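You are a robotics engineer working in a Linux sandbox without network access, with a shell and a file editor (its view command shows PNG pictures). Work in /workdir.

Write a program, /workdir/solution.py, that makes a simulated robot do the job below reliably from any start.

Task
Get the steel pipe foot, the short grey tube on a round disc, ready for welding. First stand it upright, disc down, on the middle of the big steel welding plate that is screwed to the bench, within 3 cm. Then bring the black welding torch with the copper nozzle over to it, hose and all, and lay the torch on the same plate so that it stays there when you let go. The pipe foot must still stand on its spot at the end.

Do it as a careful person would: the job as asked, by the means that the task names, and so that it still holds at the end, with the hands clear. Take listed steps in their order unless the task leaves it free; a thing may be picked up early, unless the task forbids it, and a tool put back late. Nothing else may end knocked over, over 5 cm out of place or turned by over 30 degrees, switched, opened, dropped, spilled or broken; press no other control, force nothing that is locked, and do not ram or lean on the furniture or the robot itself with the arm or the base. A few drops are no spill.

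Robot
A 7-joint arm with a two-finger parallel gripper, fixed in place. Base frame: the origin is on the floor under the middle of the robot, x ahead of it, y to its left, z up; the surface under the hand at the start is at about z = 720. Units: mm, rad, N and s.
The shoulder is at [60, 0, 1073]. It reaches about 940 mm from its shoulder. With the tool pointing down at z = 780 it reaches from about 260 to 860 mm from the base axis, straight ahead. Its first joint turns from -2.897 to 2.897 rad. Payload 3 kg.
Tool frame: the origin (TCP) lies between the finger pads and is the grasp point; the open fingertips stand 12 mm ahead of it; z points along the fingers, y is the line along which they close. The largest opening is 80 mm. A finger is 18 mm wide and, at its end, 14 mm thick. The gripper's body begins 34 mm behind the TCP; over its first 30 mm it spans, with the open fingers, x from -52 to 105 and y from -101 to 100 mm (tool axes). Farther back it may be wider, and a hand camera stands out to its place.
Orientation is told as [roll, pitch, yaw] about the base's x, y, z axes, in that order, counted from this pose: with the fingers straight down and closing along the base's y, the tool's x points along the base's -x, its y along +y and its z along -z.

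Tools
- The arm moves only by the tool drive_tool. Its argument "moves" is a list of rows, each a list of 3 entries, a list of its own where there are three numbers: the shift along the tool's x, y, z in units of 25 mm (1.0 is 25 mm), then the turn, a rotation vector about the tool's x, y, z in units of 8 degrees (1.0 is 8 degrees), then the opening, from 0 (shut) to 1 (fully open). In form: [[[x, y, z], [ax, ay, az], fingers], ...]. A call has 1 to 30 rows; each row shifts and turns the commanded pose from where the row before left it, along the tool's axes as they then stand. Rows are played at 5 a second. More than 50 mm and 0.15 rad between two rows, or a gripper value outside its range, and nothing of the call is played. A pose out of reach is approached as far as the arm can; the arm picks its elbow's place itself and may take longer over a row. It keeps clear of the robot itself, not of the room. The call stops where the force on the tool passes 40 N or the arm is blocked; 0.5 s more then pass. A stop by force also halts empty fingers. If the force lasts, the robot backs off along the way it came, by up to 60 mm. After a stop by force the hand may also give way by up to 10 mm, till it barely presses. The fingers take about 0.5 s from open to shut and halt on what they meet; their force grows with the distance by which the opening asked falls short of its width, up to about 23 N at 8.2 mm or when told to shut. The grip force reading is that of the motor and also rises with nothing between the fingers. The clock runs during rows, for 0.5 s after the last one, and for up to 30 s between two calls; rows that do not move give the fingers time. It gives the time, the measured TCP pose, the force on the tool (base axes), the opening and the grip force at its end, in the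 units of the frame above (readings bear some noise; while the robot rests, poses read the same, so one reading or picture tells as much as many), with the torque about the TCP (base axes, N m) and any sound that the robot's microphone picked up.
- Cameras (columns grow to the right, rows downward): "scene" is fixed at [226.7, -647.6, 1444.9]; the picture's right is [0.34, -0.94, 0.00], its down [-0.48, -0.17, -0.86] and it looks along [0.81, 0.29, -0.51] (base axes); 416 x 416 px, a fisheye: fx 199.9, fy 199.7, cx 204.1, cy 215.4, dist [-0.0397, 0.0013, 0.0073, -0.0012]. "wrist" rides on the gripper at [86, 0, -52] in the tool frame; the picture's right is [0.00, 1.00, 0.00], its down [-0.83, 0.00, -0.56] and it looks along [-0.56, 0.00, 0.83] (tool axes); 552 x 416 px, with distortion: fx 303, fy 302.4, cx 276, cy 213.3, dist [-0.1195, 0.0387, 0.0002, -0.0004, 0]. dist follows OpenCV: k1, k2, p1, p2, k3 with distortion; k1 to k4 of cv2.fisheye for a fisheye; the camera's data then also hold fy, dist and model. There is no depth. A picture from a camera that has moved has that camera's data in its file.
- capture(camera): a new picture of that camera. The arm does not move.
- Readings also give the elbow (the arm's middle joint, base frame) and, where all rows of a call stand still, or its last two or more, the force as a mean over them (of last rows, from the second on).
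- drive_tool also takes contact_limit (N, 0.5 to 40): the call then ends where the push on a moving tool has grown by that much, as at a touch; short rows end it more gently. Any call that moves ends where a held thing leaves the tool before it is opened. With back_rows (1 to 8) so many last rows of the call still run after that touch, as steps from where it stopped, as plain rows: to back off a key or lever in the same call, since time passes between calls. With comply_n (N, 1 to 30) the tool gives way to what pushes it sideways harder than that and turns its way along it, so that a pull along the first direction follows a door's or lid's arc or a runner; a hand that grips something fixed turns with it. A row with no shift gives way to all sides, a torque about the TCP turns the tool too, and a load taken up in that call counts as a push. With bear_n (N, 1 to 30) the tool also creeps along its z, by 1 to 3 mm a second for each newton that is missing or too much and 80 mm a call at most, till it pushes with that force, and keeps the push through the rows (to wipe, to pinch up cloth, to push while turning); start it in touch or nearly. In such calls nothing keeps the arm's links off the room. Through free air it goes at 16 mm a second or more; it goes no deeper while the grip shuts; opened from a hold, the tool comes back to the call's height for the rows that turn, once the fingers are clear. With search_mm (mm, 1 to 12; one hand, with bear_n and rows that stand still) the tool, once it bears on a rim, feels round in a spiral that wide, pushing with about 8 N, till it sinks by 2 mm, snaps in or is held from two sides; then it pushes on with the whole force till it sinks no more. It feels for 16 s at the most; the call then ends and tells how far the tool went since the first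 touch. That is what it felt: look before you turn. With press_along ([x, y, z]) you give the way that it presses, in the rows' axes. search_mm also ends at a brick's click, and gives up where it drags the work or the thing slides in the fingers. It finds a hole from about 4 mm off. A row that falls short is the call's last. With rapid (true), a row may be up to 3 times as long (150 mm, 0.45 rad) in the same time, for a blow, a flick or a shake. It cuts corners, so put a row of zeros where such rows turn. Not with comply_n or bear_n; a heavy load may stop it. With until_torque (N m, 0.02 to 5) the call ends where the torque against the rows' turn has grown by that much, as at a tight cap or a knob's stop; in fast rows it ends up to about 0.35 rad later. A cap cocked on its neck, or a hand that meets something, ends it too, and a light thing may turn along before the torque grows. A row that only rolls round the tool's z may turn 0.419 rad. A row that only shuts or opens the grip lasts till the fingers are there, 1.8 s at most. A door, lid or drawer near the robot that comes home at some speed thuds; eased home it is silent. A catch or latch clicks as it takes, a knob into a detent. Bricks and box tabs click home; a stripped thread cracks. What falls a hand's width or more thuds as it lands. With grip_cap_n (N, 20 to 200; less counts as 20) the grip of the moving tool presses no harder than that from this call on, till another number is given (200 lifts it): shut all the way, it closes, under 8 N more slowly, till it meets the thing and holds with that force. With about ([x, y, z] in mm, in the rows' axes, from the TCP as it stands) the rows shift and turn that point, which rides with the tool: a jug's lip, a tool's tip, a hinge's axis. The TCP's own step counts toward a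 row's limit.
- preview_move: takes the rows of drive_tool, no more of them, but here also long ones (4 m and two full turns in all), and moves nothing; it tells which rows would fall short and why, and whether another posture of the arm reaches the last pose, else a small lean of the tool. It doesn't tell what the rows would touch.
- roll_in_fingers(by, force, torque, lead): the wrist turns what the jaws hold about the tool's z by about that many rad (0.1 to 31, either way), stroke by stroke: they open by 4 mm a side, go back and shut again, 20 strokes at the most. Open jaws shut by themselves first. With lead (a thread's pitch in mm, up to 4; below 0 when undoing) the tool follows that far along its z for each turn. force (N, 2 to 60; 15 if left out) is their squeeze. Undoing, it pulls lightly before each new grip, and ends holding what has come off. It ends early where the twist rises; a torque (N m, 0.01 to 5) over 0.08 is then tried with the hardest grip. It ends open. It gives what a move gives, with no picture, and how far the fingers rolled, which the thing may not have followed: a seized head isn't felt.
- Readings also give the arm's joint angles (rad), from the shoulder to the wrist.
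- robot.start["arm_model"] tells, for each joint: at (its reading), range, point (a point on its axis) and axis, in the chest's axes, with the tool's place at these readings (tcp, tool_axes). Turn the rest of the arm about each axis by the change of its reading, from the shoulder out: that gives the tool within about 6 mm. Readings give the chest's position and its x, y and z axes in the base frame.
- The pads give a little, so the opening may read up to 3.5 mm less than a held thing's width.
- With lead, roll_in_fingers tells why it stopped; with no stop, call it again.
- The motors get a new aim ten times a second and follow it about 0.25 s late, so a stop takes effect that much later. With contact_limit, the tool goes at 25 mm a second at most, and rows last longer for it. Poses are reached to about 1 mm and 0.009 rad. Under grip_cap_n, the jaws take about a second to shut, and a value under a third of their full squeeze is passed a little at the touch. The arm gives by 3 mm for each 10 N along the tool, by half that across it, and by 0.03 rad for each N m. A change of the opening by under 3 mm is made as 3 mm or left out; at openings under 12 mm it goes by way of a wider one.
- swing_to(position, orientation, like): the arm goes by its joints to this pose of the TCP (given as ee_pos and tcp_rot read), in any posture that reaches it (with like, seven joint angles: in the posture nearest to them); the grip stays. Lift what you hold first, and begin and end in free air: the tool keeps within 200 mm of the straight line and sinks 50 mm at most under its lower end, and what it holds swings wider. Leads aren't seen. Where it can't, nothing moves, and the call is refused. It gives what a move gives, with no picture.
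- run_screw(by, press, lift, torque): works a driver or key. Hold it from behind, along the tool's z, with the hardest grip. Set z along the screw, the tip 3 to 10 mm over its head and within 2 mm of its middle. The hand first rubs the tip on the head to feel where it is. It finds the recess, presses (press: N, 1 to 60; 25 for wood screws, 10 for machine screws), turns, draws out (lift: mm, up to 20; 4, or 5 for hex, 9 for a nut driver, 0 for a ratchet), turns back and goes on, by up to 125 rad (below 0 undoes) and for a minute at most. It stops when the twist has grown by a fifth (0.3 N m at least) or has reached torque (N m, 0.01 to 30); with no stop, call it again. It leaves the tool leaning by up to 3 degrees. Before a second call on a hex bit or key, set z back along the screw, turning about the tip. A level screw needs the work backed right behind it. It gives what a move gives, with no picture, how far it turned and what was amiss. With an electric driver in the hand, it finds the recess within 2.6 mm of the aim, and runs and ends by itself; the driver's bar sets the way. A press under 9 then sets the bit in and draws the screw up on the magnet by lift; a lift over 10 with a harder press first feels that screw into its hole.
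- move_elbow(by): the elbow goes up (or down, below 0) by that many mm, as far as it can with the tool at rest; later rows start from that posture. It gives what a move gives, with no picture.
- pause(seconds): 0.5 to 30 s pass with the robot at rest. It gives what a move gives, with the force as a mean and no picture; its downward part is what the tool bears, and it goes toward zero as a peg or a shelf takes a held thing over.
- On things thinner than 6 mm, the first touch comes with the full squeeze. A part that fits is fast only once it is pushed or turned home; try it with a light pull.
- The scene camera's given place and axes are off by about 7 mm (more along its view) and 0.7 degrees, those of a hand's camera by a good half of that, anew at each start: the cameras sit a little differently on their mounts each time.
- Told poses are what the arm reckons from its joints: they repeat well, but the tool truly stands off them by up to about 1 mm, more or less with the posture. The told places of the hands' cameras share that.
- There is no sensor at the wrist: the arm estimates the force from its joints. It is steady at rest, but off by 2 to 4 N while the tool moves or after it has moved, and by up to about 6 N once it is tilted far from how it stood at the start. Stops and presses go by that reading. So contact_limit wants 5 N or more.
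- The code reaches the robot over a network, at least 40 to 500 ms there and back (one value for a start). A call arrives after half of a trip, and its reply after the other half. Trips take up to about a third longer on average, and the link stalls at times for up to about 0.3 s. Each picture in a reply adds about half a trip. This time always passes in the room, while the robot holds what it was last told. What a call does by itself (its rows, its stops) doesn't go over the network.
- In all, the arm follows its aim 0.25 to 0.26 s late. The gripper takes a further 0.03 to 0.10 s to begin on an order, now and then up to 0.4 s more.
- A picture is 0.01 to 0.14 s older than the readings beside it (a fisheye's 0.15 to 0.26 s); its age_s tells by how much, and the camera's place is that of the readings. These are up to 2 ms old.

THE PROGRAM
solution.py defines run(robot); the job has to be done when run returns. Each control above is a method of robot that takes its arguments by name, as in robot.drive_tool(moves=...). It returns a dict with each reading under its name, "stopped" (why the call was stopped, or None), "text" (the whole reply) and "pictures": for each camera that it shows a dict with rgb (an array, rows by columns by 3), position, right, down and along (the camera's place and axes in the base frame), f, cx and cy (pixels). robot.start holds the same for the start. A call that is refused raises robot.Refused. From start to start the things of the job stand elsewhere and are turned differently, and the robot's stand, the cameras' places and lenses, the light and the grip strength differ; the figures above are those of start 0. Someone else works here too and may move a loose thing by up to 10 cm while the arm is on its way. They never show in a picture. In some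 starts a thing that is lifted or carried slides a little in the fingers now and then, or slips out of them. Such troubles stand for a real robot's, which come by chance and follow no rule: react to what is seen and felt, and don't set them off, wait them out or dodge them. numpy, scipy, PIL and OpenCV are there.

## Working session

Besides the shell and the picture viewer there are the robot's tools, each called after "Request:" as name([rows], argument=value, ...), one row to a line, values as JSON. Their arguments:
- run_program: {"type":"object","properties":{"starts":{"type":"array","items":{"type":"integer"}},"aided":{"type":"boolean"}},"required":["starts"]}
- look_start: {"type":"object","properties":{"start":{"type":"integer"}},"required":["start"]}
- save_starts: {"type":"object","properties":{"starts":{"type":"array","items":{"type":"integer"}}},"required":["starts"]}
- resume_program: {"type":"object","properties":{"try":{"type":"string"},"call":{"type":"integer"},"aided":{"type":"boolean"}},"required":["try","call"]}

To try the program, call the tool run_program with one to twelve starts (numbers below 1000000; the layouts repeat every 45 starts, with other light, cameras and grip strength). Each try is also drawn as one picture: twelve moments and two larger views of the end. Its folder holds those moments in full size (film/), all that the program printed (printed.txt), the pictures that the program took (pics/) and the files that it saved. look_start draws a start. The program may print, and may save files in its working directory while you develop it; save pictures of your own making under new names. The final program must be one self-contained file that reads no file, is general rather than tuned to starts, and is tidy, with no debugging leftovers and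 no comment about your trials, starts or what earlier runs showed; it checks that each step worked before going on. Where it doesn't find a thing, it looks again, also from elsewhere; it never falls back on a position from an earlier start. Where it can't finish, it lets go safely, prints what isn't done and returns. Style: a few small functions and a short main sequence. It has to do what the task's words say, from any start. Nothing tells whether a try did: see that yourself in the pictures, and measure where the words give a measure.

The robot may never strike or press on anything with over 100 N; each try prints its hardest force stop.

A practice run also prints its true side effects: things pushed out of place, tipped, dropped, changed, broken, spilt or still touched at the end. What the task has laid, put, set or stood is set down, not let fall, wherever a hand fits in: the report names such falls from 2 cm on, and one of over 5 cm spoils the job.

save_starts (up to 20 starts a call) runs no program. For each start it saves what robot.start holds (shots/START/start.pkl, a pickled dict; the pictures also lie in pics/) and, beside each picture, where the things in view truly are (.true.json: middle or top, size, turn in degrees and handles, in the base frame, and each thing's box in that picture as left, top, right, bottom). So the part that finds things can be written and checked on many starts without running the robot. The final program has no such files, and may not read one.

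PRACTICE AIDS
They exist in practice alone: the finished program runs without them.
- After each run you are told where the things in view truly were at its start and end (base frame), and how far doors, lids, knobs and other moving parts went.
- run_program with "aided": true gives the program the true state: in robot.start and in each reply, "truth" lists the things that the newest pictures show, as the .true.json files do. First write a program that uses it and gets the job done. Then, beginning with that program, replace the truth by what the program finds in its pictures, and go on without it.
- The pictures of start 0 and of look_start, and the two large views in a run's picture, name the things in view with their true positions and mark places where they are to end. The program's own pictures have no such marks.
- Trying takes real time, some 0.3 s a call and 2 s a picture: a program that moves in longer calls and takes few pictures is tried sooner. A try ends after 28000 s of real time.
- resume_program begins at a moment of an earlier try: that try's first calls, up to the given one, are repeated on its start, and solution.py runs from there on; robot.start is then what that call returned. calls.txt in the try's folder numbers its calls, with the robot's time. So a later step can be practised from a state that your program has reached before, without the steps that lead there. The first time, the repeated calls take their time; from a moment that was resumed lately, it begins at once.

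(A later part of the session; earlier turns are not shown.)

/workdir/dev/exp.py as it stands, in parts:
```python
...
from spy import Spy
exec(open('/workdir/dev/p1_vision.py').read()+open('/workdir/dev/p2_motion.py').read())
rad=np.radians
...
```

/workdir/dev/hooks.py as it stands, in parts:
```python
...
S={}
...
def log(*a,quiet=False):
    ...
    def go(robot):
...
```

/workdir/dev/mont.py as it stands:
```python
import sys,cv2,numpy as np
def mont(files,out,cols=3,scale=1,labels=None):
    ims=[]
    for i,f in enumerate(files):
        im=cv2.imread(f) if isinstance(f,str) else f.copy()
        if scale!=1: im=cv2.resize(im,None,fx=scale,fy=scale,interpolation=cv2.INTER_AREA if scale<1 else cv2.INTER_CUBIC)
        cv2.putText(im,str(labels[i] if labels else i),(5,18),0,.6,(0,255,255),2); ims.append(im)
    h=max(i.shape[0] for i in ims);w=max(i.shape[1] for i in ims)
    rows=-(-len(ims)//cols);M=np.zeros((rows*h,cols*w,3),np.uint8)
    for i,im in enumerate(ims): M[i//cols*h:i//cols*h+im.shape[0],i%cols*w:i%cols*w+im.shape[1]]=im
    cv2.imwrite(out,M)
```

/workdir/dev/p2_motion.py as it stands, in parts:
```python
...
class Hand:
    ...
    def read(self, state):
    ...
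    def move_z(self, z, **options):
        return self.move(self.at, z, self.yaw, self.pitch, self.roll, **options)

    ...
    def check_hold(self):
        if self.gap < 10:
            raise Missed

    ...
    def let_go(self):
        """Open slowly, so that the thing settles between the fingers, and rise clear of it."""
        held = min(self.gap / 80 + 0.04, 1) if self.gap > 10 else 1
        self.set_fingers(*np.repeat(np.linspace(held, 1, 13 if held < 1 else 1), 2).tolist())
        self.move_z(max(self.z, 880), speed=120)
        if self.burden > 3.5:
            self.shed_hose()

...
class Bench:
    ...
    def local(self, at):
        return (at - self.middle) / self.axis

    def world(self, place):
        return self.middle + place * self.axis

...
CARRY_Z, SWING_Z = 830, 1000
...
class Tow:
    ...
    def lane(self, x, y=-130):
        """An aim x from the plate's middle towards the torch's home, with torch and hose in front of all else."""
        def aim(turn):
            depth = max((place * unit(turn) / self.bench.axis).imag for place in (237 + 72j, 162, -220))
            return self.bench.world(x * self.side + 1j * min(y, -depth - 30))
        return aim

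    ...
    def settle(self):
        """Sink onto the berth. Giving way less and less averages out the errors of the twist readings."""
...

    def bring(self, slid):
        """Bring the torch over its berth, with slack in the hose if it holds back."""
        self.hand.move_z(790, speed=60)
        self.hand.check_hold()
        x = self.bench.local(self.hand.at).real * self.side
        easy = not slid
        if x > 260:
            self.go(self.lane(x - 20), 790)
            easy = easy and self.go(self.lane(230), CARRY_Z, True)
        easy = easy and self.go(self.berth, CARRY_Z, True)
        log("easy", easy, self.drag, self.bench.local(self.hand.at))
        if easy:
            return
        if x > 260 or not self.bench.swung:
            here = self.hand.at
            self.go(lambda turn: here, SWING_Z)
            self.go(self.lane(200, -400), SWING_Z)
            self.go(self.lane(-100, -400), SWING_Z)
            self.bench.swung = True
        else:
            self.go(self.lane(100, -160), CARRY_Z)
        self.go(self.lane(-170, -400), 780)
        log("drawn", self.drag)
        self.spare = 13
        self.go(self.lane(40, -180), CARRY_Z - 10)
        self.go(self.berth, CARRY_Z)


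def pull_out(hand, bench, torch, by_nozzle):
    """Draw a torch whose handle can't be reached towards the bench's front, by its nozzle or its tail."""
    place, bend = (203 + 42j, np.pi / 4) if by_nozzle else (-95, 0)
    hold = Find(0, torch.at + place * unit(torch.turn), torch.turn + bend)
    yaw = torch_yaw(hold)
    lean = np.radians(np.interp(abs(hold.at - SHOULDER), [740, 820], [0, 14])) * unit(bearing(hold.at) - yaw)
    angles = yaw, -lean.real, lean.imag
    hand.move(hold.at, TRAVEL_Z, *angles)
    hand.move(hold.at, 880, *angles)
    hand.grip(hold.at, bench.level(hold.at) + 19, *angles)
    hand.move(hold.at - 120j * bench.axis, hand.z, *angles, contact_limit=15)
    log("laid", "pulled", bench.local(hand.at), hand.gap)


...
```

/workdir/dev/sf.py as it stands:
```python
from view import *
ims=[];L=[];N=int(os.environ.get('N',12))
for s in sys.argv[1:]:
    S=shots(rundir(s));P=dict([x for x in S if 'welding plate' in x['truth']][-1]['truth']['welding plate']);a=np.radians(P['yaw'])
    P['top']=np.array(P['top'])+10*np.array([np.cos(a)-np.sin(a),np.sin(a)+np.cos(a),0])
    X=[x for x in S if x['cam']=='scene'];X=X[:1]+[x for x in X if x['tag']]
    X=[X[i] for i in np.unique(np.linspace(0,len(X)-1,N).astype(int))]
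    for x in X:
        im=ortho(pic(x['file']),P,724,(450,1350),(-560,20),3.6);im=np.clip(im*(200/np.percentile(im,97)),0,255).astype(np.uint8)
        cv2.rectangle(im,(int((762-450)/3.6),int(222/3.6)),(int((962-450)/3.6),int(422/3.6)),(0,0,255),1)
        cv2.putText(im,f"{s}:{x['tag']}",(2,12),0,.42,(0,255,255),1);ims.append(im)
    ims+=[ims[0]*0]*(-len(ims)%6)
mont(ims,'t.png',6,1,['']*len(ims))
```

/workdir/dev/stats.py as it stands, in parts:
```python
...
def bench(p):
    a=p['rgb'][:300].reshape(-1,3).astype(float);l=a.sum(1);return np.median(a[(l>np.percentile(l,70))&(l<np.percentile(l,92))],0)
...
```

Request:
run_program(starts=[30,137,35,127], aided=true)

```text
start 30: the program ran to its end; ended at 203 s after 150 calls; force stops 0; side effects: none; picture: runs/036_start30/film.png
truly, at the start (base frame, mm): steel pipe foot middle [385.0, 264.0, 747.0], turned -77.0 degrees; welding plate top [537.0, 594.0, 732.0], turned -45.0 degrees; welding torch middle [660.0, 192.0, 735.0], turned -99.0 degrees
truly, at the end (base frame, mm): steel pipe foot middle [546.0, 599.0, 759.0], turned -80.0 degrees; welding plate top [537.0, 594.0, 732.0], turned -45.0 degrees; welding torch middle [598.0, 523.0, 747.0], turned -93.0 degrees
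truly, parts that move: torch trigger slides from 0 (shut) to 5 (open) mm: -0 at the start, -0 to -0 on the way, -0 at the end; drive wheel turns from 0 (shut) to 360 (open) degrees: 0 at the start, 0 to 0 on the way, 0 at the end; bench grinder start button slides from 0 (shut) to 5 (open) mm: -0 at the start, -0 to -0 on the way, -0 at the end; bench grinder stop button slides from 0 (shut) to 5 (open) mm: -0 at the start, -0 to -0 on the way, -0 at the end

start 137: the program ran to its end; ended at 168 s after 128 calls; force stops 0; side effects: none; picture: runs/036_start137/film.png
truly, at the start (base frame, mm): steel pipe foot middle [229.0, 293.0, 747.0], turned 45.0 degrees; welding plate top [431.0, 629.0, 732.0], turned -45.0 degrees; welding torch middle [644.0, 132.0, 735.0], turned -147.0 degrees
truly, at the end (base frame, mm): steel pipe foot middle [439.0, 630.0, 759.0], turned 54.0 degrees; welding plate top [431.0, 629.0, 732.0], turned -45.0 degrees; welding torch middle [476.0, 531.0, 747.0], turned -108.0 degrees
truly, parts that move: drive wheel turns from 0 (shut) to 360 (open) degrees: 0 at the start, 0 to 0 on the way, 0 at the end; current dial turns from -60 (shut) to 60 (open) degrees: 0 at the start, 0 to 0 on the way, 0 at the end; torch trigger slides from 0 (shut) to 5 (open) mm: -0 at the start, -0 to -0 on the way, -0 at the end; bench grinder start button slides from 0 (shut) to 5 (open) mm: -0 at the start, -0 to -0 on the way, -0 at the end; bench grinder stop button slides from 0 (shut) to 5 (open) mm: -0 at the start, -0 to -0 on the way, -0 at the end; upper bench drawer slides from 0 (shut) to 360 (open) mm: 0 at the start, 0 to 0 on the way, 0 at the end

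start 35: the program ran to its end; ended at 140 s after 116 calls; force stops 0; side effects: none; picture: runs/036_start35/film.png
truly, at the start (base frame, mm): steel pipe foot middle [370.0, 308.0, 747.0], turned -19.0 degrees; welding plate top [466.0, 594.0, 732.0], turned -45.0 degrees; welding torch middle [699.0, 38.0, 735.0], turned -140.0 degrees
truly, at the end (base frame, mm): steel pipe foot middle [462.0, 600.0, 759.0], turned -9.0 degrees; welding plate top [466.0, 594.0, 732.0], turned -45.0 degrees; welding torch middle [494.0, 498.0, 747.0], turned -109.0 degrees
truly, parts that move: torch trigger slides from 0 (shut) to 5 (open) mm: -0 at the start, -0 to -0 on the way, -0 at the end; drive wheel turns from 0 (shut) to 360 (open) degrees: 0 at the start, 0 to 0 on the way, 0 at the end; welder power switch turns from 0 (shut) to 90 (open) degrees: 90 at the start, 90 to 90 on the way, 90 at the end; current dial turns from -60 (shut) to 60 (open) degrees: 0 at the start, 0 to 0 on the way, 0 at the end; trigger mode switch turns from 0 (shut) to 90 (open) degrees: 0 at the start, 0 to 0 on the way, 0 at the end; bench grinder stop button slides from 0 (shut) to 5 (open) mm: -0 at the start, -0 to -0 on the way, -0 at the end; bench grinder start button slides from 0 (shut) to 5 (open) mm: -0 at the start, -0 to -0 on the way, -0 at the end; upper bench drawer slides from 0 (shut) to 360 (open) mm: 0 at the start, 0 to 0 on the way, 0 at the end

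start 127: the program ran to its end; ended at 155 s after 132 calls; force stops 0; side effects: none; picture: runs/036_start127/film.png
truly, at the start (base frame, mm): steel pipe foot middle [215.0, 430.0, 747.0], turned -66.0 degrees; welding plate top [431.0, 629.0, 732.0], turned -45.0 degrees; welding torch middle [487.0, 138.0, 735.0], turned -99.0 degrees
truly, at the end (base frame, mm): steel pipe foot middle [436.0, 637.0, 759.0], turned -71.0 degrees; welding plate top [431.0, 629.0, 732.0], turned -45.0 degrees; welding torch middle [492.0, 562.0, 747.0], turned -89.0 degrees
truly, parts that move: drive wheel turns from 0 (shut) to 360 (open) degrees: 0 at the start, 0 to 0 on the way, 0 at the end; torch trigger slides from 0 (shut) to 5 (open) mm: -0 at the start, -0 to -0 on the way, -0 at the end; bench grinder start button slides from 0 (shut) to 5 (open) mm: -0 at the start, -0 to -0 on the way, -0 at the end; bench grinder stop button slides from 0 (shut) to 5 (open) mm: -0 at the start, -0 to -0 on the way, -0 at the end; welder power switch turns from 0 (shut) to 90 (open) degrees: 90 at the start, 90 to 90 on the way, 90 at the end; bench scale tare button slides from 0 (shut) to 2 (open) mm: -0 at the start, -0 to -0 on the way, -0 at the end
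```

```bash
cd /workdir/dev; ./res 30 137 35 127; python3 sf.py 30 137 35 127
```

```text
== 30: [grip (430,-251) z720 t-54];slipped Missed (427,-256) 790 [grip (421,-247) z720 t-51 centre (350,-207)];[grip (421,-247) z720 t-51];easy False 4.0 (155,-38);drawn 4.7;laid (156,-57) 748 t -48 0.28 0.09 34.0;margin 12.8;END [grip (156,-53) t-48 centre (83,-17)];rag (-19,40) a38; el1167
== 137: [grip (506,-292) z720 t-102];easy False 3.6 (145,-93);drawn 4.0;laid (151,-104) 749 t -62 0.46 -0.17 34.1;margin 10.8;END [grip (153,-101) t-63 centre (91,-47)];rag (-71,106) a40; el1121
== 35: [grip (571,-318) z720 t-95];easy False 4.5 (147,-63);drawn 4.4;laid (147,-116) 749 t -65 2.4 -0.08 33.9;margin 20.2;END [grip (137,-114) t-64 centre (78,-58)];rag (-111,134) a0; el1207
== 127: [grip (445,-362) z720 t-54];easy False 4.7 (147,-54);drawn 4.4;laid (157,-45) 749 t -41 1.8 0.15 33.8;margin 8.5;END [grip (156,-46) t-44 centre (81,-14)];rag (-91,102) a24; el1211
```

View /workdir/dev/t.png

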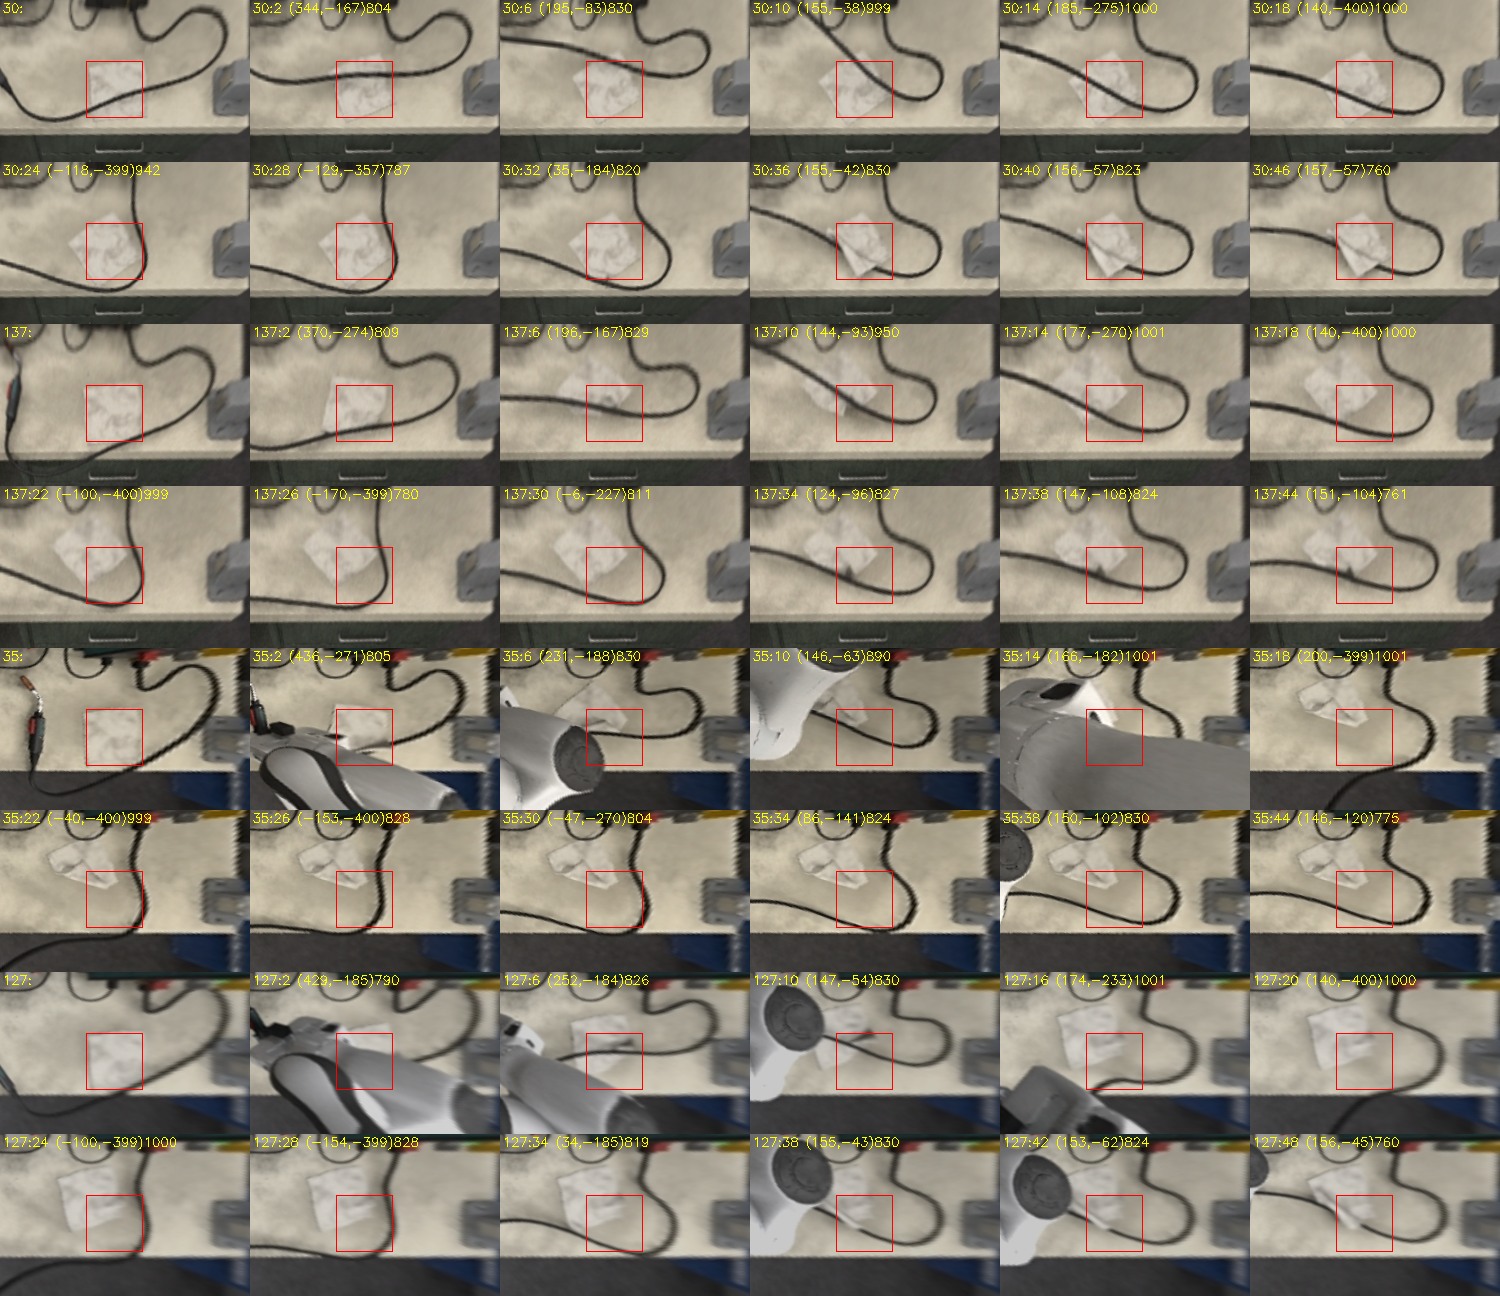

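```bash
cd /workdir/runs; grep -H "RESULT slipped" */log.txt | sed 's/\/log.txt:RESULT slipped//;s/_start/:/;s/ centre.*//;s/Missed //;s/tilt/~/' | awk '{print}' | tr '\n' ';' | cut -c1-4000; echo; cat 036_start30/printed.txt
```

```text
014:133;014:43;014:88;016:1 (190,-40) 1005 [grip (347,-205) z721 t85 ~2;016:133 (498,-261) 783 [grip (492,-263) z720 t25 ~0;016:133 (497,-260) 790 [grip (490,-264) z720 t22 ~0;017:19 (529,-209) 780 [grip (524,-208) z720 t56 ~0;022:21 (333,-118) 738 [grip (513,-24) z725 t15 ~6;022:21 (325,-109) 738 [grip (510,-22) z725 t13 ~6;022:21 (328,-107) 738 [grip (510,-21) z725 t14 ~6;022:21 (331,-112) 739 [grip (514,-22) z725 t14 ~6;022:21 (334,-112) 739 [grip (515,-22) z726 t15 ~5;022:21 (327,-106) 738 [grip (512,-20) z725 t13 ~6;022:21 (327,-102) 738 [grip (511,-19) z725 t13 ~6;022:21 (324,-99) 738 [grip (511,-18) z725 t12 ~6;022:21 (324,-98) 738 [grip (511,-17) z725 t12 ~6;022:21 (331,-105) 738 [grip (515,-19) z725 t13 ~5;022:21 (330,-157) 740 [grip (500,-47) z726 t21 ~6;022:21 (325,-150) 738 [grip (500,-43) z725 t19 ~5;022:38 Blocked (523,-119) 903 [grip (381,-88) z721 t164 ~5;022:38 Blocked (522,-119) 920 [grip (381,-88) z721 t164 ~5;022:38 Blocked (518,-119) 923 [grip (381,-88) z721 t164 ~5;022:38 Blocked (519,-118) 919 [grip (381,-88) z721 t164 ~5;022:38 Blocked (524,-119) 908 [grip (381,-88) z721 t164 ~5;022:38 Blocked (525,-118) 908 [grip (381,-88) z721 t164 ~5;022:38 Blocked (533,-118) 893 [grip (381,-88) z721 t164 ~5;022:38 Blocked (520,-119) 919 [grip (381,-88) z721 t164 ~5;022:38 Blocked (531,-118) 897 [grip (381,-88) z721 t164 ~5;022:38 Blocked (528,-117) 902 [grip (381,-88) z721 t164 ~5;022:38 Blocked (525,-119) 908 [grip (381,-88) z721 t164 ~5;022:38 Blocked (524,-119) 908 [grip (381,-88) z721 t164 ~5;022:42 (648,-39) 789 [grip (645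,-34) z720 t71 ~0;022:42 (-85,-363) 862 [grip (113,-362) z727 t-105 ~66;025:34 (401,-202) 790 [grip (394,-205) z720 t116 ~0;025:38 Blocked (373,-111) 770 [grip (381,-88) z721 t164 ~5;025:38 Blocked (530,-119) 902 [grip (381,-88) z721 t164 ~5;025:38 Blocked (529,-119) 896 [grip (381,-88) z721 t164 ~5;025:38 Blocked (531,-118) 893 [grip (381,-88) z721 t164 ~5;025:38 Blocked (528,-118) 896 [grip (381,-88) z721 t164 ~5;025:38 Blocked (523,-118) 919 [grip (381,-88) z721 t164 ~5;025:38 Blocked (524,-118) 919 [grip (381,-88) z721 t164 ~5;025:38 Blocked (525,-118) 908 [grip (381,-88) z721 t164 ~5;025:38 Blocked (524,-117) 908 [grip (381,-88) z721 t164 ~5;025:38 Blocked (529,-116) 903 [grip (381,-88) z721 t164 ~5;025:38 Blocked (524,-119) 908 [grip (381,-88) z721 t164 ~5;025:38 Blocked (527,-117) 910 [grip (381,-88) z721 t164 ~5;025:41 (-120,-393) 839 [grip (216,-300) z720 t91 ~0;025:42 (137,-81) 804 [grip (130,-65) z738 t-132 ~69;025:42 (142,-79) 804 [grip (130,-65) z738 t-132 ~69;025:42 (142,-79) 804 [grip (130,-65) z738 t-132 ~69;025:42 (142,-79) 804 [grip (130,-65) z738 t-132 ~69;025:42 (142,-80) 804 [grip (130,-65) z738 t-132 ~69;025:42 (139,-83) 805 [grip (130,-65) z738 t-132 ~69;025:42 (142,-80) 804 [grip (130,-65) z738 t-132 ~69;025:42 (142,-80) 804 [grip (130,-65) z738 t-132 ~69;025:42 (142,-80) 803 [grip (130,-65) z738 t-132 ~69;025:42 (143,-79) 804 [grip (130,-65) z738 t-132 ~69;025:42 (143,-79) 804 [grip (130,-65) z738 t-132 ~69;026:38 Blocked (372,-111) 770 [grip (381,-88) z721 t164 ~5;026:42 (648,-43) 790 [grip (655,-35) z720 t75 ~1;026:42 Blocked (662,-42) 772 [grip (651,-34) z720 t78 ~0;026:42 (396,-244) 809 [grip (395,-297) z732 t119 ~12;030:42 (633,-155) 790 [grip (642,-124) z723 t78 ~12;030:42 Blocked (642,-127) 760 [grip (647,-118) z728 t69 ~55;031:32 Blocked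 (493,-158) 942 [grip (616,-218) z720 t-82 ~0;031:32 Blocked (502,-160) 912 [grip (616,-218) z720 t-82 ~0;031:32 Blocked (505,-161) 904 [grip (616,-218) z720 t-82 ~0;031:32 Blocked (507,-162) 897 [grip (616,-218) z720 t-82 ~0;031:32 Blocked (510,-162) 889 [grip (616,-218) z720 t-82 ~0;031:32 Blocked (510,-162) 882 [grip (616,-218) z720 t-82 ~0;031:32 Blocked (515,-165) 870 [grip (616,-218) z720 t-82 ~0;031:32 Blocked (516,-165) 871 [grip (616,-218) z720 t-82 ~0;031:32 Blocked (517,-157) 834 [grip (616,-218) z720 t-82 ~0;031:32 Blocked (517,-150) 838 [grip (616,-218) z720 t-82 ~0;031:32 Blocked (518,-145) 837 [grip (616,-218) z72
```

Request:
run_program(starts=[145,173,152,16], aided=true)

```text
start 145: the program ran to its end; ended at 108 s after 75 calls; force stops 0; side effects: none; picture: runs/037_start145/film.png
truly, at the start (base frame, mm): steel pipe foot middle [499.0, 356.0, 747.0], turned 125.0 degrees; welding plate top [502.0, 629.0, 732.0], turned -45.0 degrees; welding torch middle [724.0, 140.0, 735.0], turned 93.0 degrees; torch trigger middle [714.0, 160.0, 735.0], slid to -0.0 (shut 0.0, open 5.0); torch hose middle [728.0, -3.0, 753.0]
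truly, at the end (base frame, mm): steel pipe foot middle [517.0, 628.0, 759.0], turned 140.0 degrees; welding plate top [502.0, 629.0, 732.0], turned -45.0 degrees; welding torch middle [563.0, 488.0, 770.0], turned 162.0 degrees
truly, parts that move: torch trigger slides from 0 (shut) to 5 (open) mm: -0 at the start, -0 to -0 on the way, -0 at the end; drive wheel turns from 0 (shut) to 360 (open) degrees: 0 at the start, 0 to 0 on the way, 0 at the end; bench grinder stop button slides from 0 (shut) to 5 (open) mm: -0 at the start, -0 to -0 on the way, -0 at the end; bench grinder start button slides from 0 (shut) to 5 (open) mm: -0 at the start, -0 to -0 on the way, -0 at the end

start 173: the program ran to its end; ended at 128 s after 85 calls; force stops 0; side effects: none; picture: runs/037_start173/film.png
truly, at the start (base frame, mm): steel pipe foot middle [482.0, 346.0, 747.0], turned -36.0 degrees; welding plate top [502.0, 700.0, 732.0], turned -45.0 degrees; welding torch middle [786.0, 317.0, 734.0], turned 119.0 degrees; torch trigger middle [769.0, 330.0, 735.0], slid to -0.0 (shut 0.0, open 5.0); torch hose middle [824.0, 131.0, 760.0]; bench grinder start button middle [863.0, 370.0, 765.0], slid to -0.0 (shut 0.0, open 5.0); bench grinder stop button middle [894.0, 339.0, 765.0], slid to -0.0 (shut 0.0, open 5.0)
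truly, at the end (base frame, mm): steel pipe foot middle [506.0, 703.0, 759.0], turned -18.0 degrees; welding plate top [502.0, 700.0, 732.0], turned -45.0 degrees; welding torch middle [541.0, 538.0, 743.0], turned 71.0 degrees
truly, parts that move: torch trigger slides from 0 (shut) to 5 (open) mm: -0 at the start, -0 to -0 on the way, -0 at the end; bench grinder start button slides from 0 (shut) to 5 (open) mm: -0 at the start, -0 to -0 on the way, -0 at the end; bench grinder stop button slides from 0 (shut) to 5 (open) mm: -0 at the start, -0 to -0 on the way, -0 at the end; drive wheel turns from 0 (shut) to 360 (open) degrees: 0 at the start, 0 to 0 on the way, 0 at the end

start 152: the program ran to its end; ended at 427 s after 390 calls; force stops 0; side effects: none; picture: runs/037_start152/film.png
truly, at the start (base frame, mm): steel pipe foot middle [268.0, 302.0, 747.0], turned 34.0 degrees; welding plate top [466.0, 594.0, 732.0], turned -45.0 degrees; welding torch middle [647.0, 237.0, 735.0], turned 112.0 degrees
truly, at the end (base frame, mm): steel pipe foot middle [475.0, 593.0, 759.0], turned 33.0 degrees; welding plate top [466.0, 594.0, 732.0], turned -45.0 degrees; welding torch middle [505.0, 400.0, 745.0], turned 34.0 degrees
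truly, parts that move: torch trigger slides from 0 (shut) to 5 (open) mm: -0 at the start, -0 to -0 on the way, -0 at the end; bench grinder start button slides from 0 (shut) to 5 (open) mm: -0 at the start, -0 to -0 on the way, -0 at the end; drive wheel turns from 0 (shut) to 360 (open) degrees: 0 at the start, 0 to 0 on the way, 0 at the end; bench grinder stop button slides from 0 (shut) to 5 (open) mm: -0 at the start, -0 to -0 on the way, -0 at the end

start 16: the program ran to its end; ended at 187 s after 109 calls; force stops 0; side effects: none; picture: runs/037_start16/film.png
truly, at the start (base frame, mm): steel pipe foot middle [493.0, 354.0, 747.0], turned 33.0 degrees; welding plate top [537.0, 665.0, 732.0], turned -45.0 degrees; welding torch middle [702.0, 79.0, 735.0], turned 51.0 degrees
truly, at the end (base frame, mm): steel pipe foot middle [549.0, 664.0, 759.0], turned 48.0 degrees; welding plate top [537.0, 665.0, 732.0], turned -45.0 degrees; welding torch middle [558.0, 507.0, 747.0], turned -17.0 degrees
truly, parts that move: drive wheel turns from 0 (shut) to 360 (open) degrees: 0 at the start, 0 to 0 on the way, 0 at the end; torch trigger slides from 0 (shut) to 5 (open) mm: -0 at the start, -0 to -0 on the way, -0 at the end; bench grinder start button slides from 0 (shut) to 5 (open) mm: -0 at the start, -0 to -0 on the way, -0 at the end; bench grinder stop button slides from 0 (shut) to 5 (open) mm: -0 at the start, -0 to -0 on the way, -0 at the end; upper bench drawer slides from 0 (shut) to 360 (open) mm: 0 at the start, 0 to 0 on the way, 0 at the end
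```

```bash
cd /workdir/dev; ./res 145 173 152 16; sed -i 's/(450,1350),(-560,20),3.6/(250,1350),(-560,60),4.4/;s/int((762-450)\/3.6),int(222\/3.6)/int((762-250)\/4.4),int(262\/4.4)/;s/int((962-450)\/3.6),int(422\/3.6)/int((962-250)\/4.4),int(462\/4.4)/' sf.py; python3 sf.py 145 173 152 16
```

```text
== 145: [grip (429,-171) z720 t136];easy True 4.0 (21,-81);laid (63,-122) 748 t -151 0.35 0.11 34.0;margin 17.4;END [grip (76,-123) z739 t-153 tilt34 centre (133,-67)];rag (-70,48) a-19; el1168
== 173: [grip (381,-87) z721 t164 tilt5];easy True 3.1 (29,-87);laid (75,-40) 758 t 112 0.88 -0.05 33.9;margin 7.4;END [grip (77,-38) z742 t116 tilt36 centre (132,-97)];rag (-69,44) a-20; el1086
== 152: [grip (289,-132) z722 t157 tilt2];easy False 12.1 (131,-89);drawn 5.6;laid (136,-36) 752 t 74 0.25 0.22 33.8;margin -4.8 [grip (146,-40) z739 t78 tilt13 centre (158,-120)];easy False 4.2 (109,-23);drawn 6.2;laid (109,-30) 759 t 78 2.3 -0.18 34.7;margin -82 [grip (189,-50) z736 t102 tilt9 centre (234,-118)];easy False 1.8 (186,-52);drawn 7.6;laid (108,-29) 762 t 75 1.3 0.17 33.8;margin -83 [grip (191,-47) z736 t102 tilt9 centre (235,-115)];easy False 2.4 (187,-46);drawn 5.7;laid (107,-29) 762 t 76 2.3 0.03 34.0;margin -86 [grip (193,-51) z736 t103 tilt8 centre (238,-118)];easy False 2.5 (187,-49);drawn 6.4;laid (108,-29) 761 t 74 1.7 0.18 33.8; el1126
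== 16: [grip (484,-236) z720 t96];easy False 5.2 (286,-246);drawn 3.9;laid (159,-42) 748 t 28 2.5 0.12 33.8;margin 6.5;END [grip (170,-45) t28 centre (117,-107)];rag (-44,1) a0; el1119
```

View /workdir/dev/t.png

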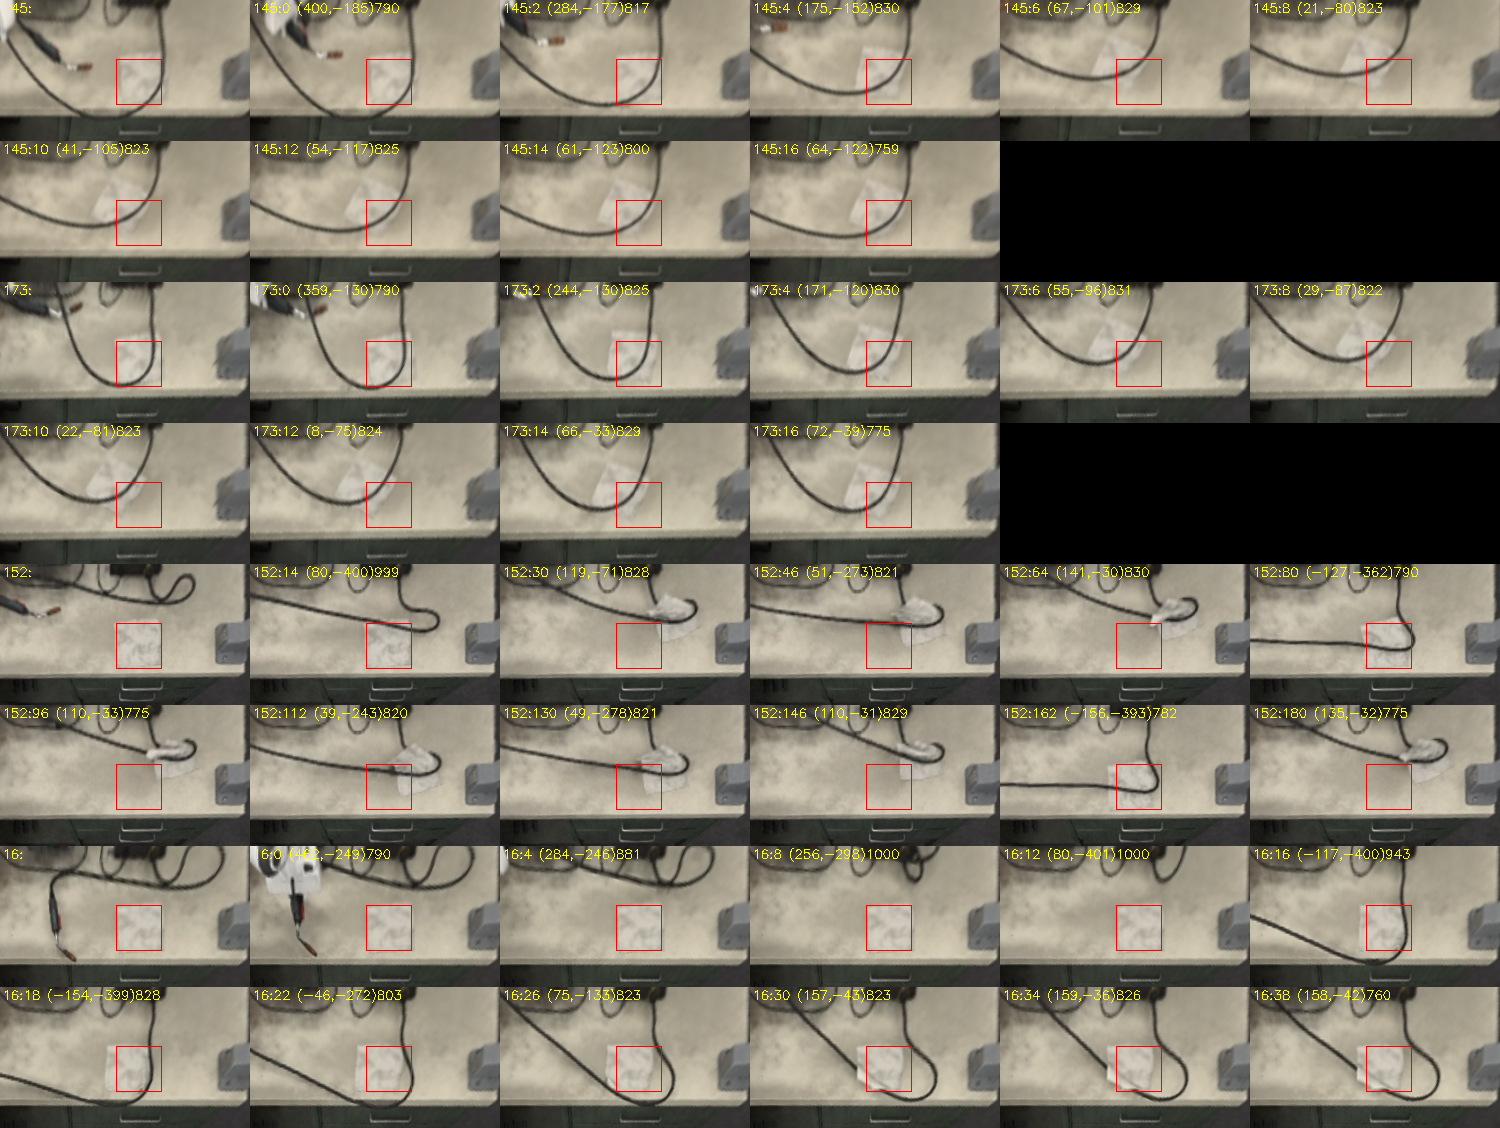

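```bash
cd /workdir/dev; cat > variant.py <<'E'
import hooks, numpy as np
def apply(G,start):
    r=hooks.S['r'];G['RAG']=False;G['Bench'].find_plate=lambda s:False
    unit=G['unit'];h=G['Hand'](r);h.opening=0.0;h.idle_loads=[np.array([0,0,0,0.])]
    b=G['Bench'](h);b.axis=unit(np.radians(-45));b.middle=466+594j+b.axis*(10+10j);b.foot=478+593j;b.clamp=b.world(156+88j)
    t=np.radians(69-45+180)
    tow=G['Tow'](h,b,G['Find'](0,h.at,t),b.world(288-133j));tow.pitch=h.pitch
    tow.berth=lambda turn,near=None:b.world(100+28j)
    tow.go(tow.berth,830);tow.settle()
    r.capture(camera='wrist');hooks.log('laid',b.local(h.at),h.z,tow.drag,h.twist)
    h.let_go();r.pause(seconds=3);h.move_z(1050);r.capture(camera='wrist');hooks.log('margin',0)
E
./build
```

```text
(no output)
```

Request:
resume_program(try="033_start17", call=77, aided=true)

```text
start 17: the program ran to its end; ended at 166 s after 21 calls; force stops 0; side effects: none; picture: runs/038_start17/film.png
truly, at the start (base frame, mm): steel pipe foot middle [268.0, 302.0, 747.0], turned 34.0 degrees; welding plate top [467.0, 594.0, 732.0], turned -45.0 degrees; welding torch middle [647.0, 236.0, 735.0], turned 112.0 degrees; torch trigger middle [631.0, 252.0, 736.0], slid to -0.0 (shut 0.0, open 5.0); earth magnet middle [654.0, 546.0, 755.0], turned -70.0 degrees; drive wheel middle [824.0, 378.0, 850.0], turned to 0.0 degrees (shut 0.0, open 360.0)
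truly, at the end (base frame, mm): steel pipe foot middle [478.0, 593.0, 759.0], turned 44.0 degrees; welding plate top [467.0, 594.0, 732.0], turned -45.0 degrees; welding torch middle [586.0, 359.0, 743.0], turned 52.0 degrees; earth magnet middle [688.0, 559.0, 755.0], turned -70.0 degrees; torch trigger middle [592.0, 380.0, 746.0], slid to -0.0 (shut 0.0, open 5.0); drive wheel middle [824.0, 378.0, 850.0], turned to 0.0 degrees (shut 0.0, open 360.0); angle iron offcut middle [689.0, 689.0, 735.0], turned -51.0 degrees; quench pot middle [856.0, 537.0, 773.0], turned -45.0 degrees; steel lug middle [559.0, 799.0, 735.0], turned -30.0 degrees
truly, parts that move: torch trigger slides from 0 (shut) to 5 (open) mm: -0 at the start, -0 to -0 on the way, -0 at the end; drive wheel turns from 0 (shut) to 360 (open) degrees: 0 at the start, 0 to 0 on the way, 0 at the end; bench grinder start button slides from 0 (shut) to 5 (open) mm: -0 at the start, -0 to -0 on the way, -0 at the end; bench grinder stop button slides from 0 (shut) to 5 (open) mm: -0 at the start, -0 to -0 on the way, -0 at the end
Not done: the welding plate was not found; foot and torch are untouched.
```

```bash
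cd /workdir/dev; ./steps 17 1 40; ./res 17; d=$(ls -d ../runs/*_start17* | sort -V | tail -1); echo $d; python3 -c "
from mont import *
import glob
F=sorted(glob.glob('$d/pics/*wrist.png'))[-2:];mont(F,'t.png',2,.8)"
```

```text
(60,-168) 822 t 83 5.2 -0.37;(70,-109) 825 t 66 4.0 0.19;(85,-50) 826 t 74 3.9 -0.17;(91,4) 829 t 67 -2.8 -0.26;(94,9) 822 t 56 4.5 0.03;(97,22) 828 t 55 -1.1 -0.68;(101,28) 825 t 40 2.3 0.41;(105,24) 828 t 55 10.0 -0.82;(100,28) 827 t 40 0.85 0.44;(105,25) 828 t 55 9.1 -0.79;(94,32) 802 t 43 0.14 0.46;(100,24) 772 t 50 2.7 -0.49;(99,32) 762 t 43 1.4 0.46;laid (99,32) 762 1.7 0.31 ;
== 17: laid (99,32) 762 1.7 0.31;margin 0;END [grip (202,-21) z735 t97 tilt8 centre (240,-92)]; el1157
../runs/038_start17
```

View /workdir/dev/t.png

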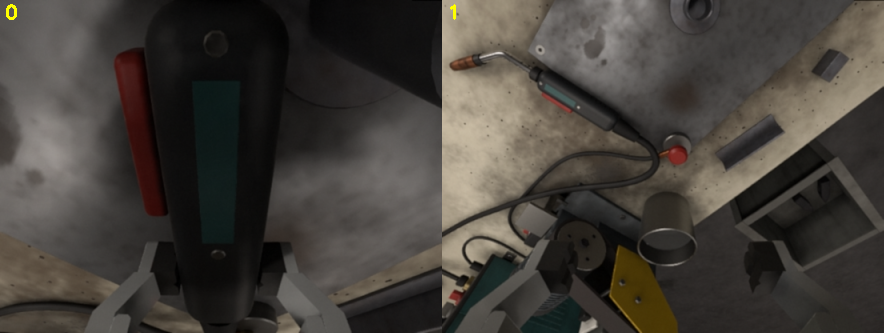

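```bash
cd /workdir/dev; cp p2_motion.py p2_low.py; python3 - <<'E'
s=open('p2_motion.py').read()
a=s.index("    def bring(self, slid):");b=s.index("def pull_out(")
s=s[:a]+'''    def bring(self, slid):
        """Bring the torch over its berth, high up so that the hose does not sweep the bench."""
        self.hand.move_z(790, speed=60)
        self.hand.check_hold()
        here = self.bench.local(self.hand.at)
        x = here.real * self.side
        if x > 260:
            y = np.clip(here.imag - 250 * (unit(self.turn) / self.bench.axis).imag, -380, -130)
            self.go(self.lane(x - 20, y), 790)
            self.go(self.lane(x - 20, y), SWING_Z)
            self.go(self.lane(200, y), SWING_Z)
            self.go(self.berth, SWING_Z)
        easy = not slid and self.go(self.berth, CARRY_Z, True)
        log("easy", easy, self.drag, self.bench.local(self.hand.at))
        if easy:
            return
        self.go(self.lane(200, -400), SWING_Z)
        self.go(self.lane(-100, -400), SWING_Z)
        self.go(self.lane(-170, -400), 780)
        log("drawn", self.drag)
        self.spare = 13
        self.go(self.lane(40, -180), SWING_Z)
        self.go(self.berth, SWING_Z - 50)
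        self.go(self.berth, CARRY_Z)


'''+s[b:]
open('p2_motion.py','w').write(s)
E
cat > variant.py <<'E'
import hooks
def apply(G,start): hooks.S['film']=3
E
./build
```

```text
(no output)
```

Request:
run_program(starts=[30,137,145,173], aided=true)

```text
start 30: the program ran to its end; ended at 175 s after 134 calls; force stops 0; side effects: none; picture: runs/039_start30/film.png
truly, at the start (base frame, mm): steel pipe foot middle [385.0, 264.0, 747.0], turned -77.0 degrees; welding plate top [537.0, 594.0, 732.0], turned -45.0 degrees; welding torch middle [660.0, 192.0, 735.0], turned -99.0 degrees
truly, at the end (base frame, mm): steel pipe foot middle [542.0, 599.0, 759.0], turned -78.0 degrees; welding plate top [537.0, 594.0, 732.0], turned -45.0 degrees; welding torch middle [597.0, 527.0, 747.0], turned -86.0 degrees
truly, parts that move: torch trigger slides from 0 (shut) to 5 (open) mm: -0 at the start, -0 to -0 on the way, -0 at the end; drive wheel turns from 0 (shut) to 360 (open) degrees: 0 at the start, 0 to 0 on the way, 0 at the end; bench grinder start button slides from 0 (shut) to 5 (open) mm: -0 at the start, -0 to -0 on the way, -0 at the end; bench grinder stop button slides from 0 (shut) to 5 (open) mm: -0 at the start, -0 to -0 on the way, -0 at the end

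start 137: the program ran to its end; ended at 135 s after 88 calls; force stops 0; side effects: none; picture: runs/039_start137/film.png
truly, at the start (base frame, mm): steel pipe foot middle [229.0, 293.0, 747.0], turned 45.0 degrees; welding plate top [431.0, 629.0, 732.0], turned -45.0 degrees; welding torch middle [644.0, 132.0, 735.0], turned -147.0 degrees
truly, at the end (base frame, mm): steel pipe foot middle [438.0, 633.0, 759.0], turned 44.0 degrees; welding plate top [431.0, 629.0, 732.0], turned -45.0 degrees; welding torch middle [472.0, 544.0, 747.0], turned -105.0 degrees
truly, parts that move: drive wheel turns from 0 (shut) to 360 (open) degrees: 0 at the start, 0 to 0 on the way, 0 at the end; current dial turns from -60 (shut) to 60 (open) degrees: 0 at the start, 0 to 0 on the way, 0 at the end; torch trigger slides from 0 (shut) to 5 (open) mm: -0 at the start, -0 to -0 on the way, -0 at the end; bench grinder start button slides from 0 (shut) to 5 (open) mm: -0 at the start, -0 to -0 on the way, -0 at the end; bench grinder stop button slides from 0 (shut) to 5 (open) mm: -0 at the start, -0 to -0 on the way, -0 at the end; upper bench drawer slides from 0 (shut) to 360 (open) mm: 0 at the start, 0 to 0 on the way, 0 at the end

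start 145: the program ran to its end; ended at 118 s after 81 calls; force stops 0; side effects: none; picture: runs/039_start145/film.png
truly, at the start (base frame, mm): steel pipe foot middle [499.0, 356.0, 747.0], turned 125.0 degrees; welding plate top [502.0, 629.0, 732.0], turned -45.0 degrees; welding torch middle [724.0, 140.0, 735.0], turned 93.0 degrees; torch trigger middle [714.0, 160.0, 735.0], slid to -0.0 (shut 0.0, open 5.0); torch hose middle [728.0, -3.0, 753.0]
truly, at the end (base frame, mm): steel pipe foot middle [511.0, 635.0, 759.0], turned 141.0 degrees; welding plate top [502.0, 629.0, 732.0], turned -45.0 degrees; welding torch middle [566.0, 492.0, 771.0], turned 170.0 degrees
truly, parts that move: torch trigger slides from 0 (shut) to 5 (open) mm: -0 at the start, -0 to -0 on the way, -0 at the end; drive wheel turns from 0 (shut) to 360 (open) degrees: 0 at the start, 0 to 0 on the way, 0 at the end; bench grinder stop button slides from 0 (shut) to 5 (open) mm: -0 at the start, -0 to -0 on the way, -0 at the end; bench grinder start button slides from 0 (shut) to 5 (open) mm: -0 at the start, -0 to -0 on the way, -0 at the end

start 173: the program ran to its end; ended at 180 s after 104 calls; force stops 1, the hardest at 40 N; side effects: none; picture: runs/039_start173/film.png
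truly, at the start (base frame, mm): steel pipe foot middle [482.0, 346.0, 747.0], turned -36.0 degrees; welding plate top [502.0, 700.0, 732.0], turned -45.0 degrees; welding torch middle [786.0, 317.0, 734.0], turned 119.0 degrees; torch trigger middle [769.0, 330.0, 735.0], slid to -0.0 (shut 0.0, open 5.0); torch hose middle [824.0, 131.0, 760.0]; bench grinder start button middle [863.0, 370.0, 765.0], slid to -0.0 (shut 0.0, open 5.0); bench grinder stop button middle [894.0, 339.0, 765.0], slid to -0.0 (shut 0.0, open 5.0)
truly, at the end (base frame, mm): steel pipe foot middle [507.0, 703.0, 759.0], turned -19.0 degrees; welding plate top [502.0, 700.0, 732.0], turned -45.0 degrees; welding torch middle [554.0, 553.0, 743.0], turned 78.0 degrees
truly, parts that move: torch trigger slides from 0 (shut) to 5 (open) mm: -0 at the start, -0 to -0 on the way, -0 at the end; bench grinder start button slides from 0 (shut) to 5 (open) mm: -0 at the start, -0 to -0 on the way, -0 at the end; bench grinder stop button slides from 0 (shut) to 5 (open) mm: -0 at the start, -0 to -0 on the way, -0 at the end; drive wheel turns from 0 (shut) to 360 (open) degrees: 0 at the start, 0 to 0 on the way, 0 at the end; spool lid turns from 0 (shut) to 100 (open) degrees: -0 at the start, -0 to -0 on the way, -0 at the end; upper bench drawer slides from 0 (shut) to 360 (open) mm: 0 at the start, 0 to 0 on the way, 0 at the end; lower bench drawer slides from 0 (shut) to 360 (open) mm: 0 at the start, 0 to 0 on the way, 0 at the end
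```

```bash
cd /workdir/dev; ./res 30 137 145 173; python3 sf.py 30 137 145 173
```

```text
== 30: [grip (430,-251) z720 t-54];easy False 3.8 (99,-95);drawn 4.5;laid (156,-47) 750 t -41 2.1 0.03 34.0;margin 15.9;END [grip (157,-43) t-41 centre (80,-15)];rag (75,40) a6; el1166
== 137: [grip (506,-292) z720 t-102];easy True 1.5 (144,-84);laid (141,-96) 748 t -60 0.81 0.03 34.1;margin 21.6;END [grip (142,-93) t-60 centre (79,-41)];rag (19,-8) a3; el1117
== 145: [grip (430,-169) z720 t134];easy True -0.85 (74,-123);laid (78,-126) 750 t -136 -0.07 -0.05 34.0;margin 15.2;END [grip (83,-125) z739 t-145 tilt35 centre (132,-62)];rag (-37,6) a0; el1166
== 173: [grip (381,-87) z721 t164 tilt5];slipped Blocked (378,-109) 762 [grip (381,-87) z721 t164 tilt5 centre (462,-80)];[grip (381,-87) z721 t164 tilt5];laid pulled (592,-217) 16.7 [grip (381,-216) z721 t167 tilt4 centre (462,-204)];[grip (381,-213) z722 t167 tilt9];easy True 0.39 (69,-30);laid (65,-29) 748 t 121 0.04 0.07 33.9;margin 9.7;END [grip (69,-26) z742 t123 tilt36 centre (131,-77)];rag (-79,31) a-5; el1023
```

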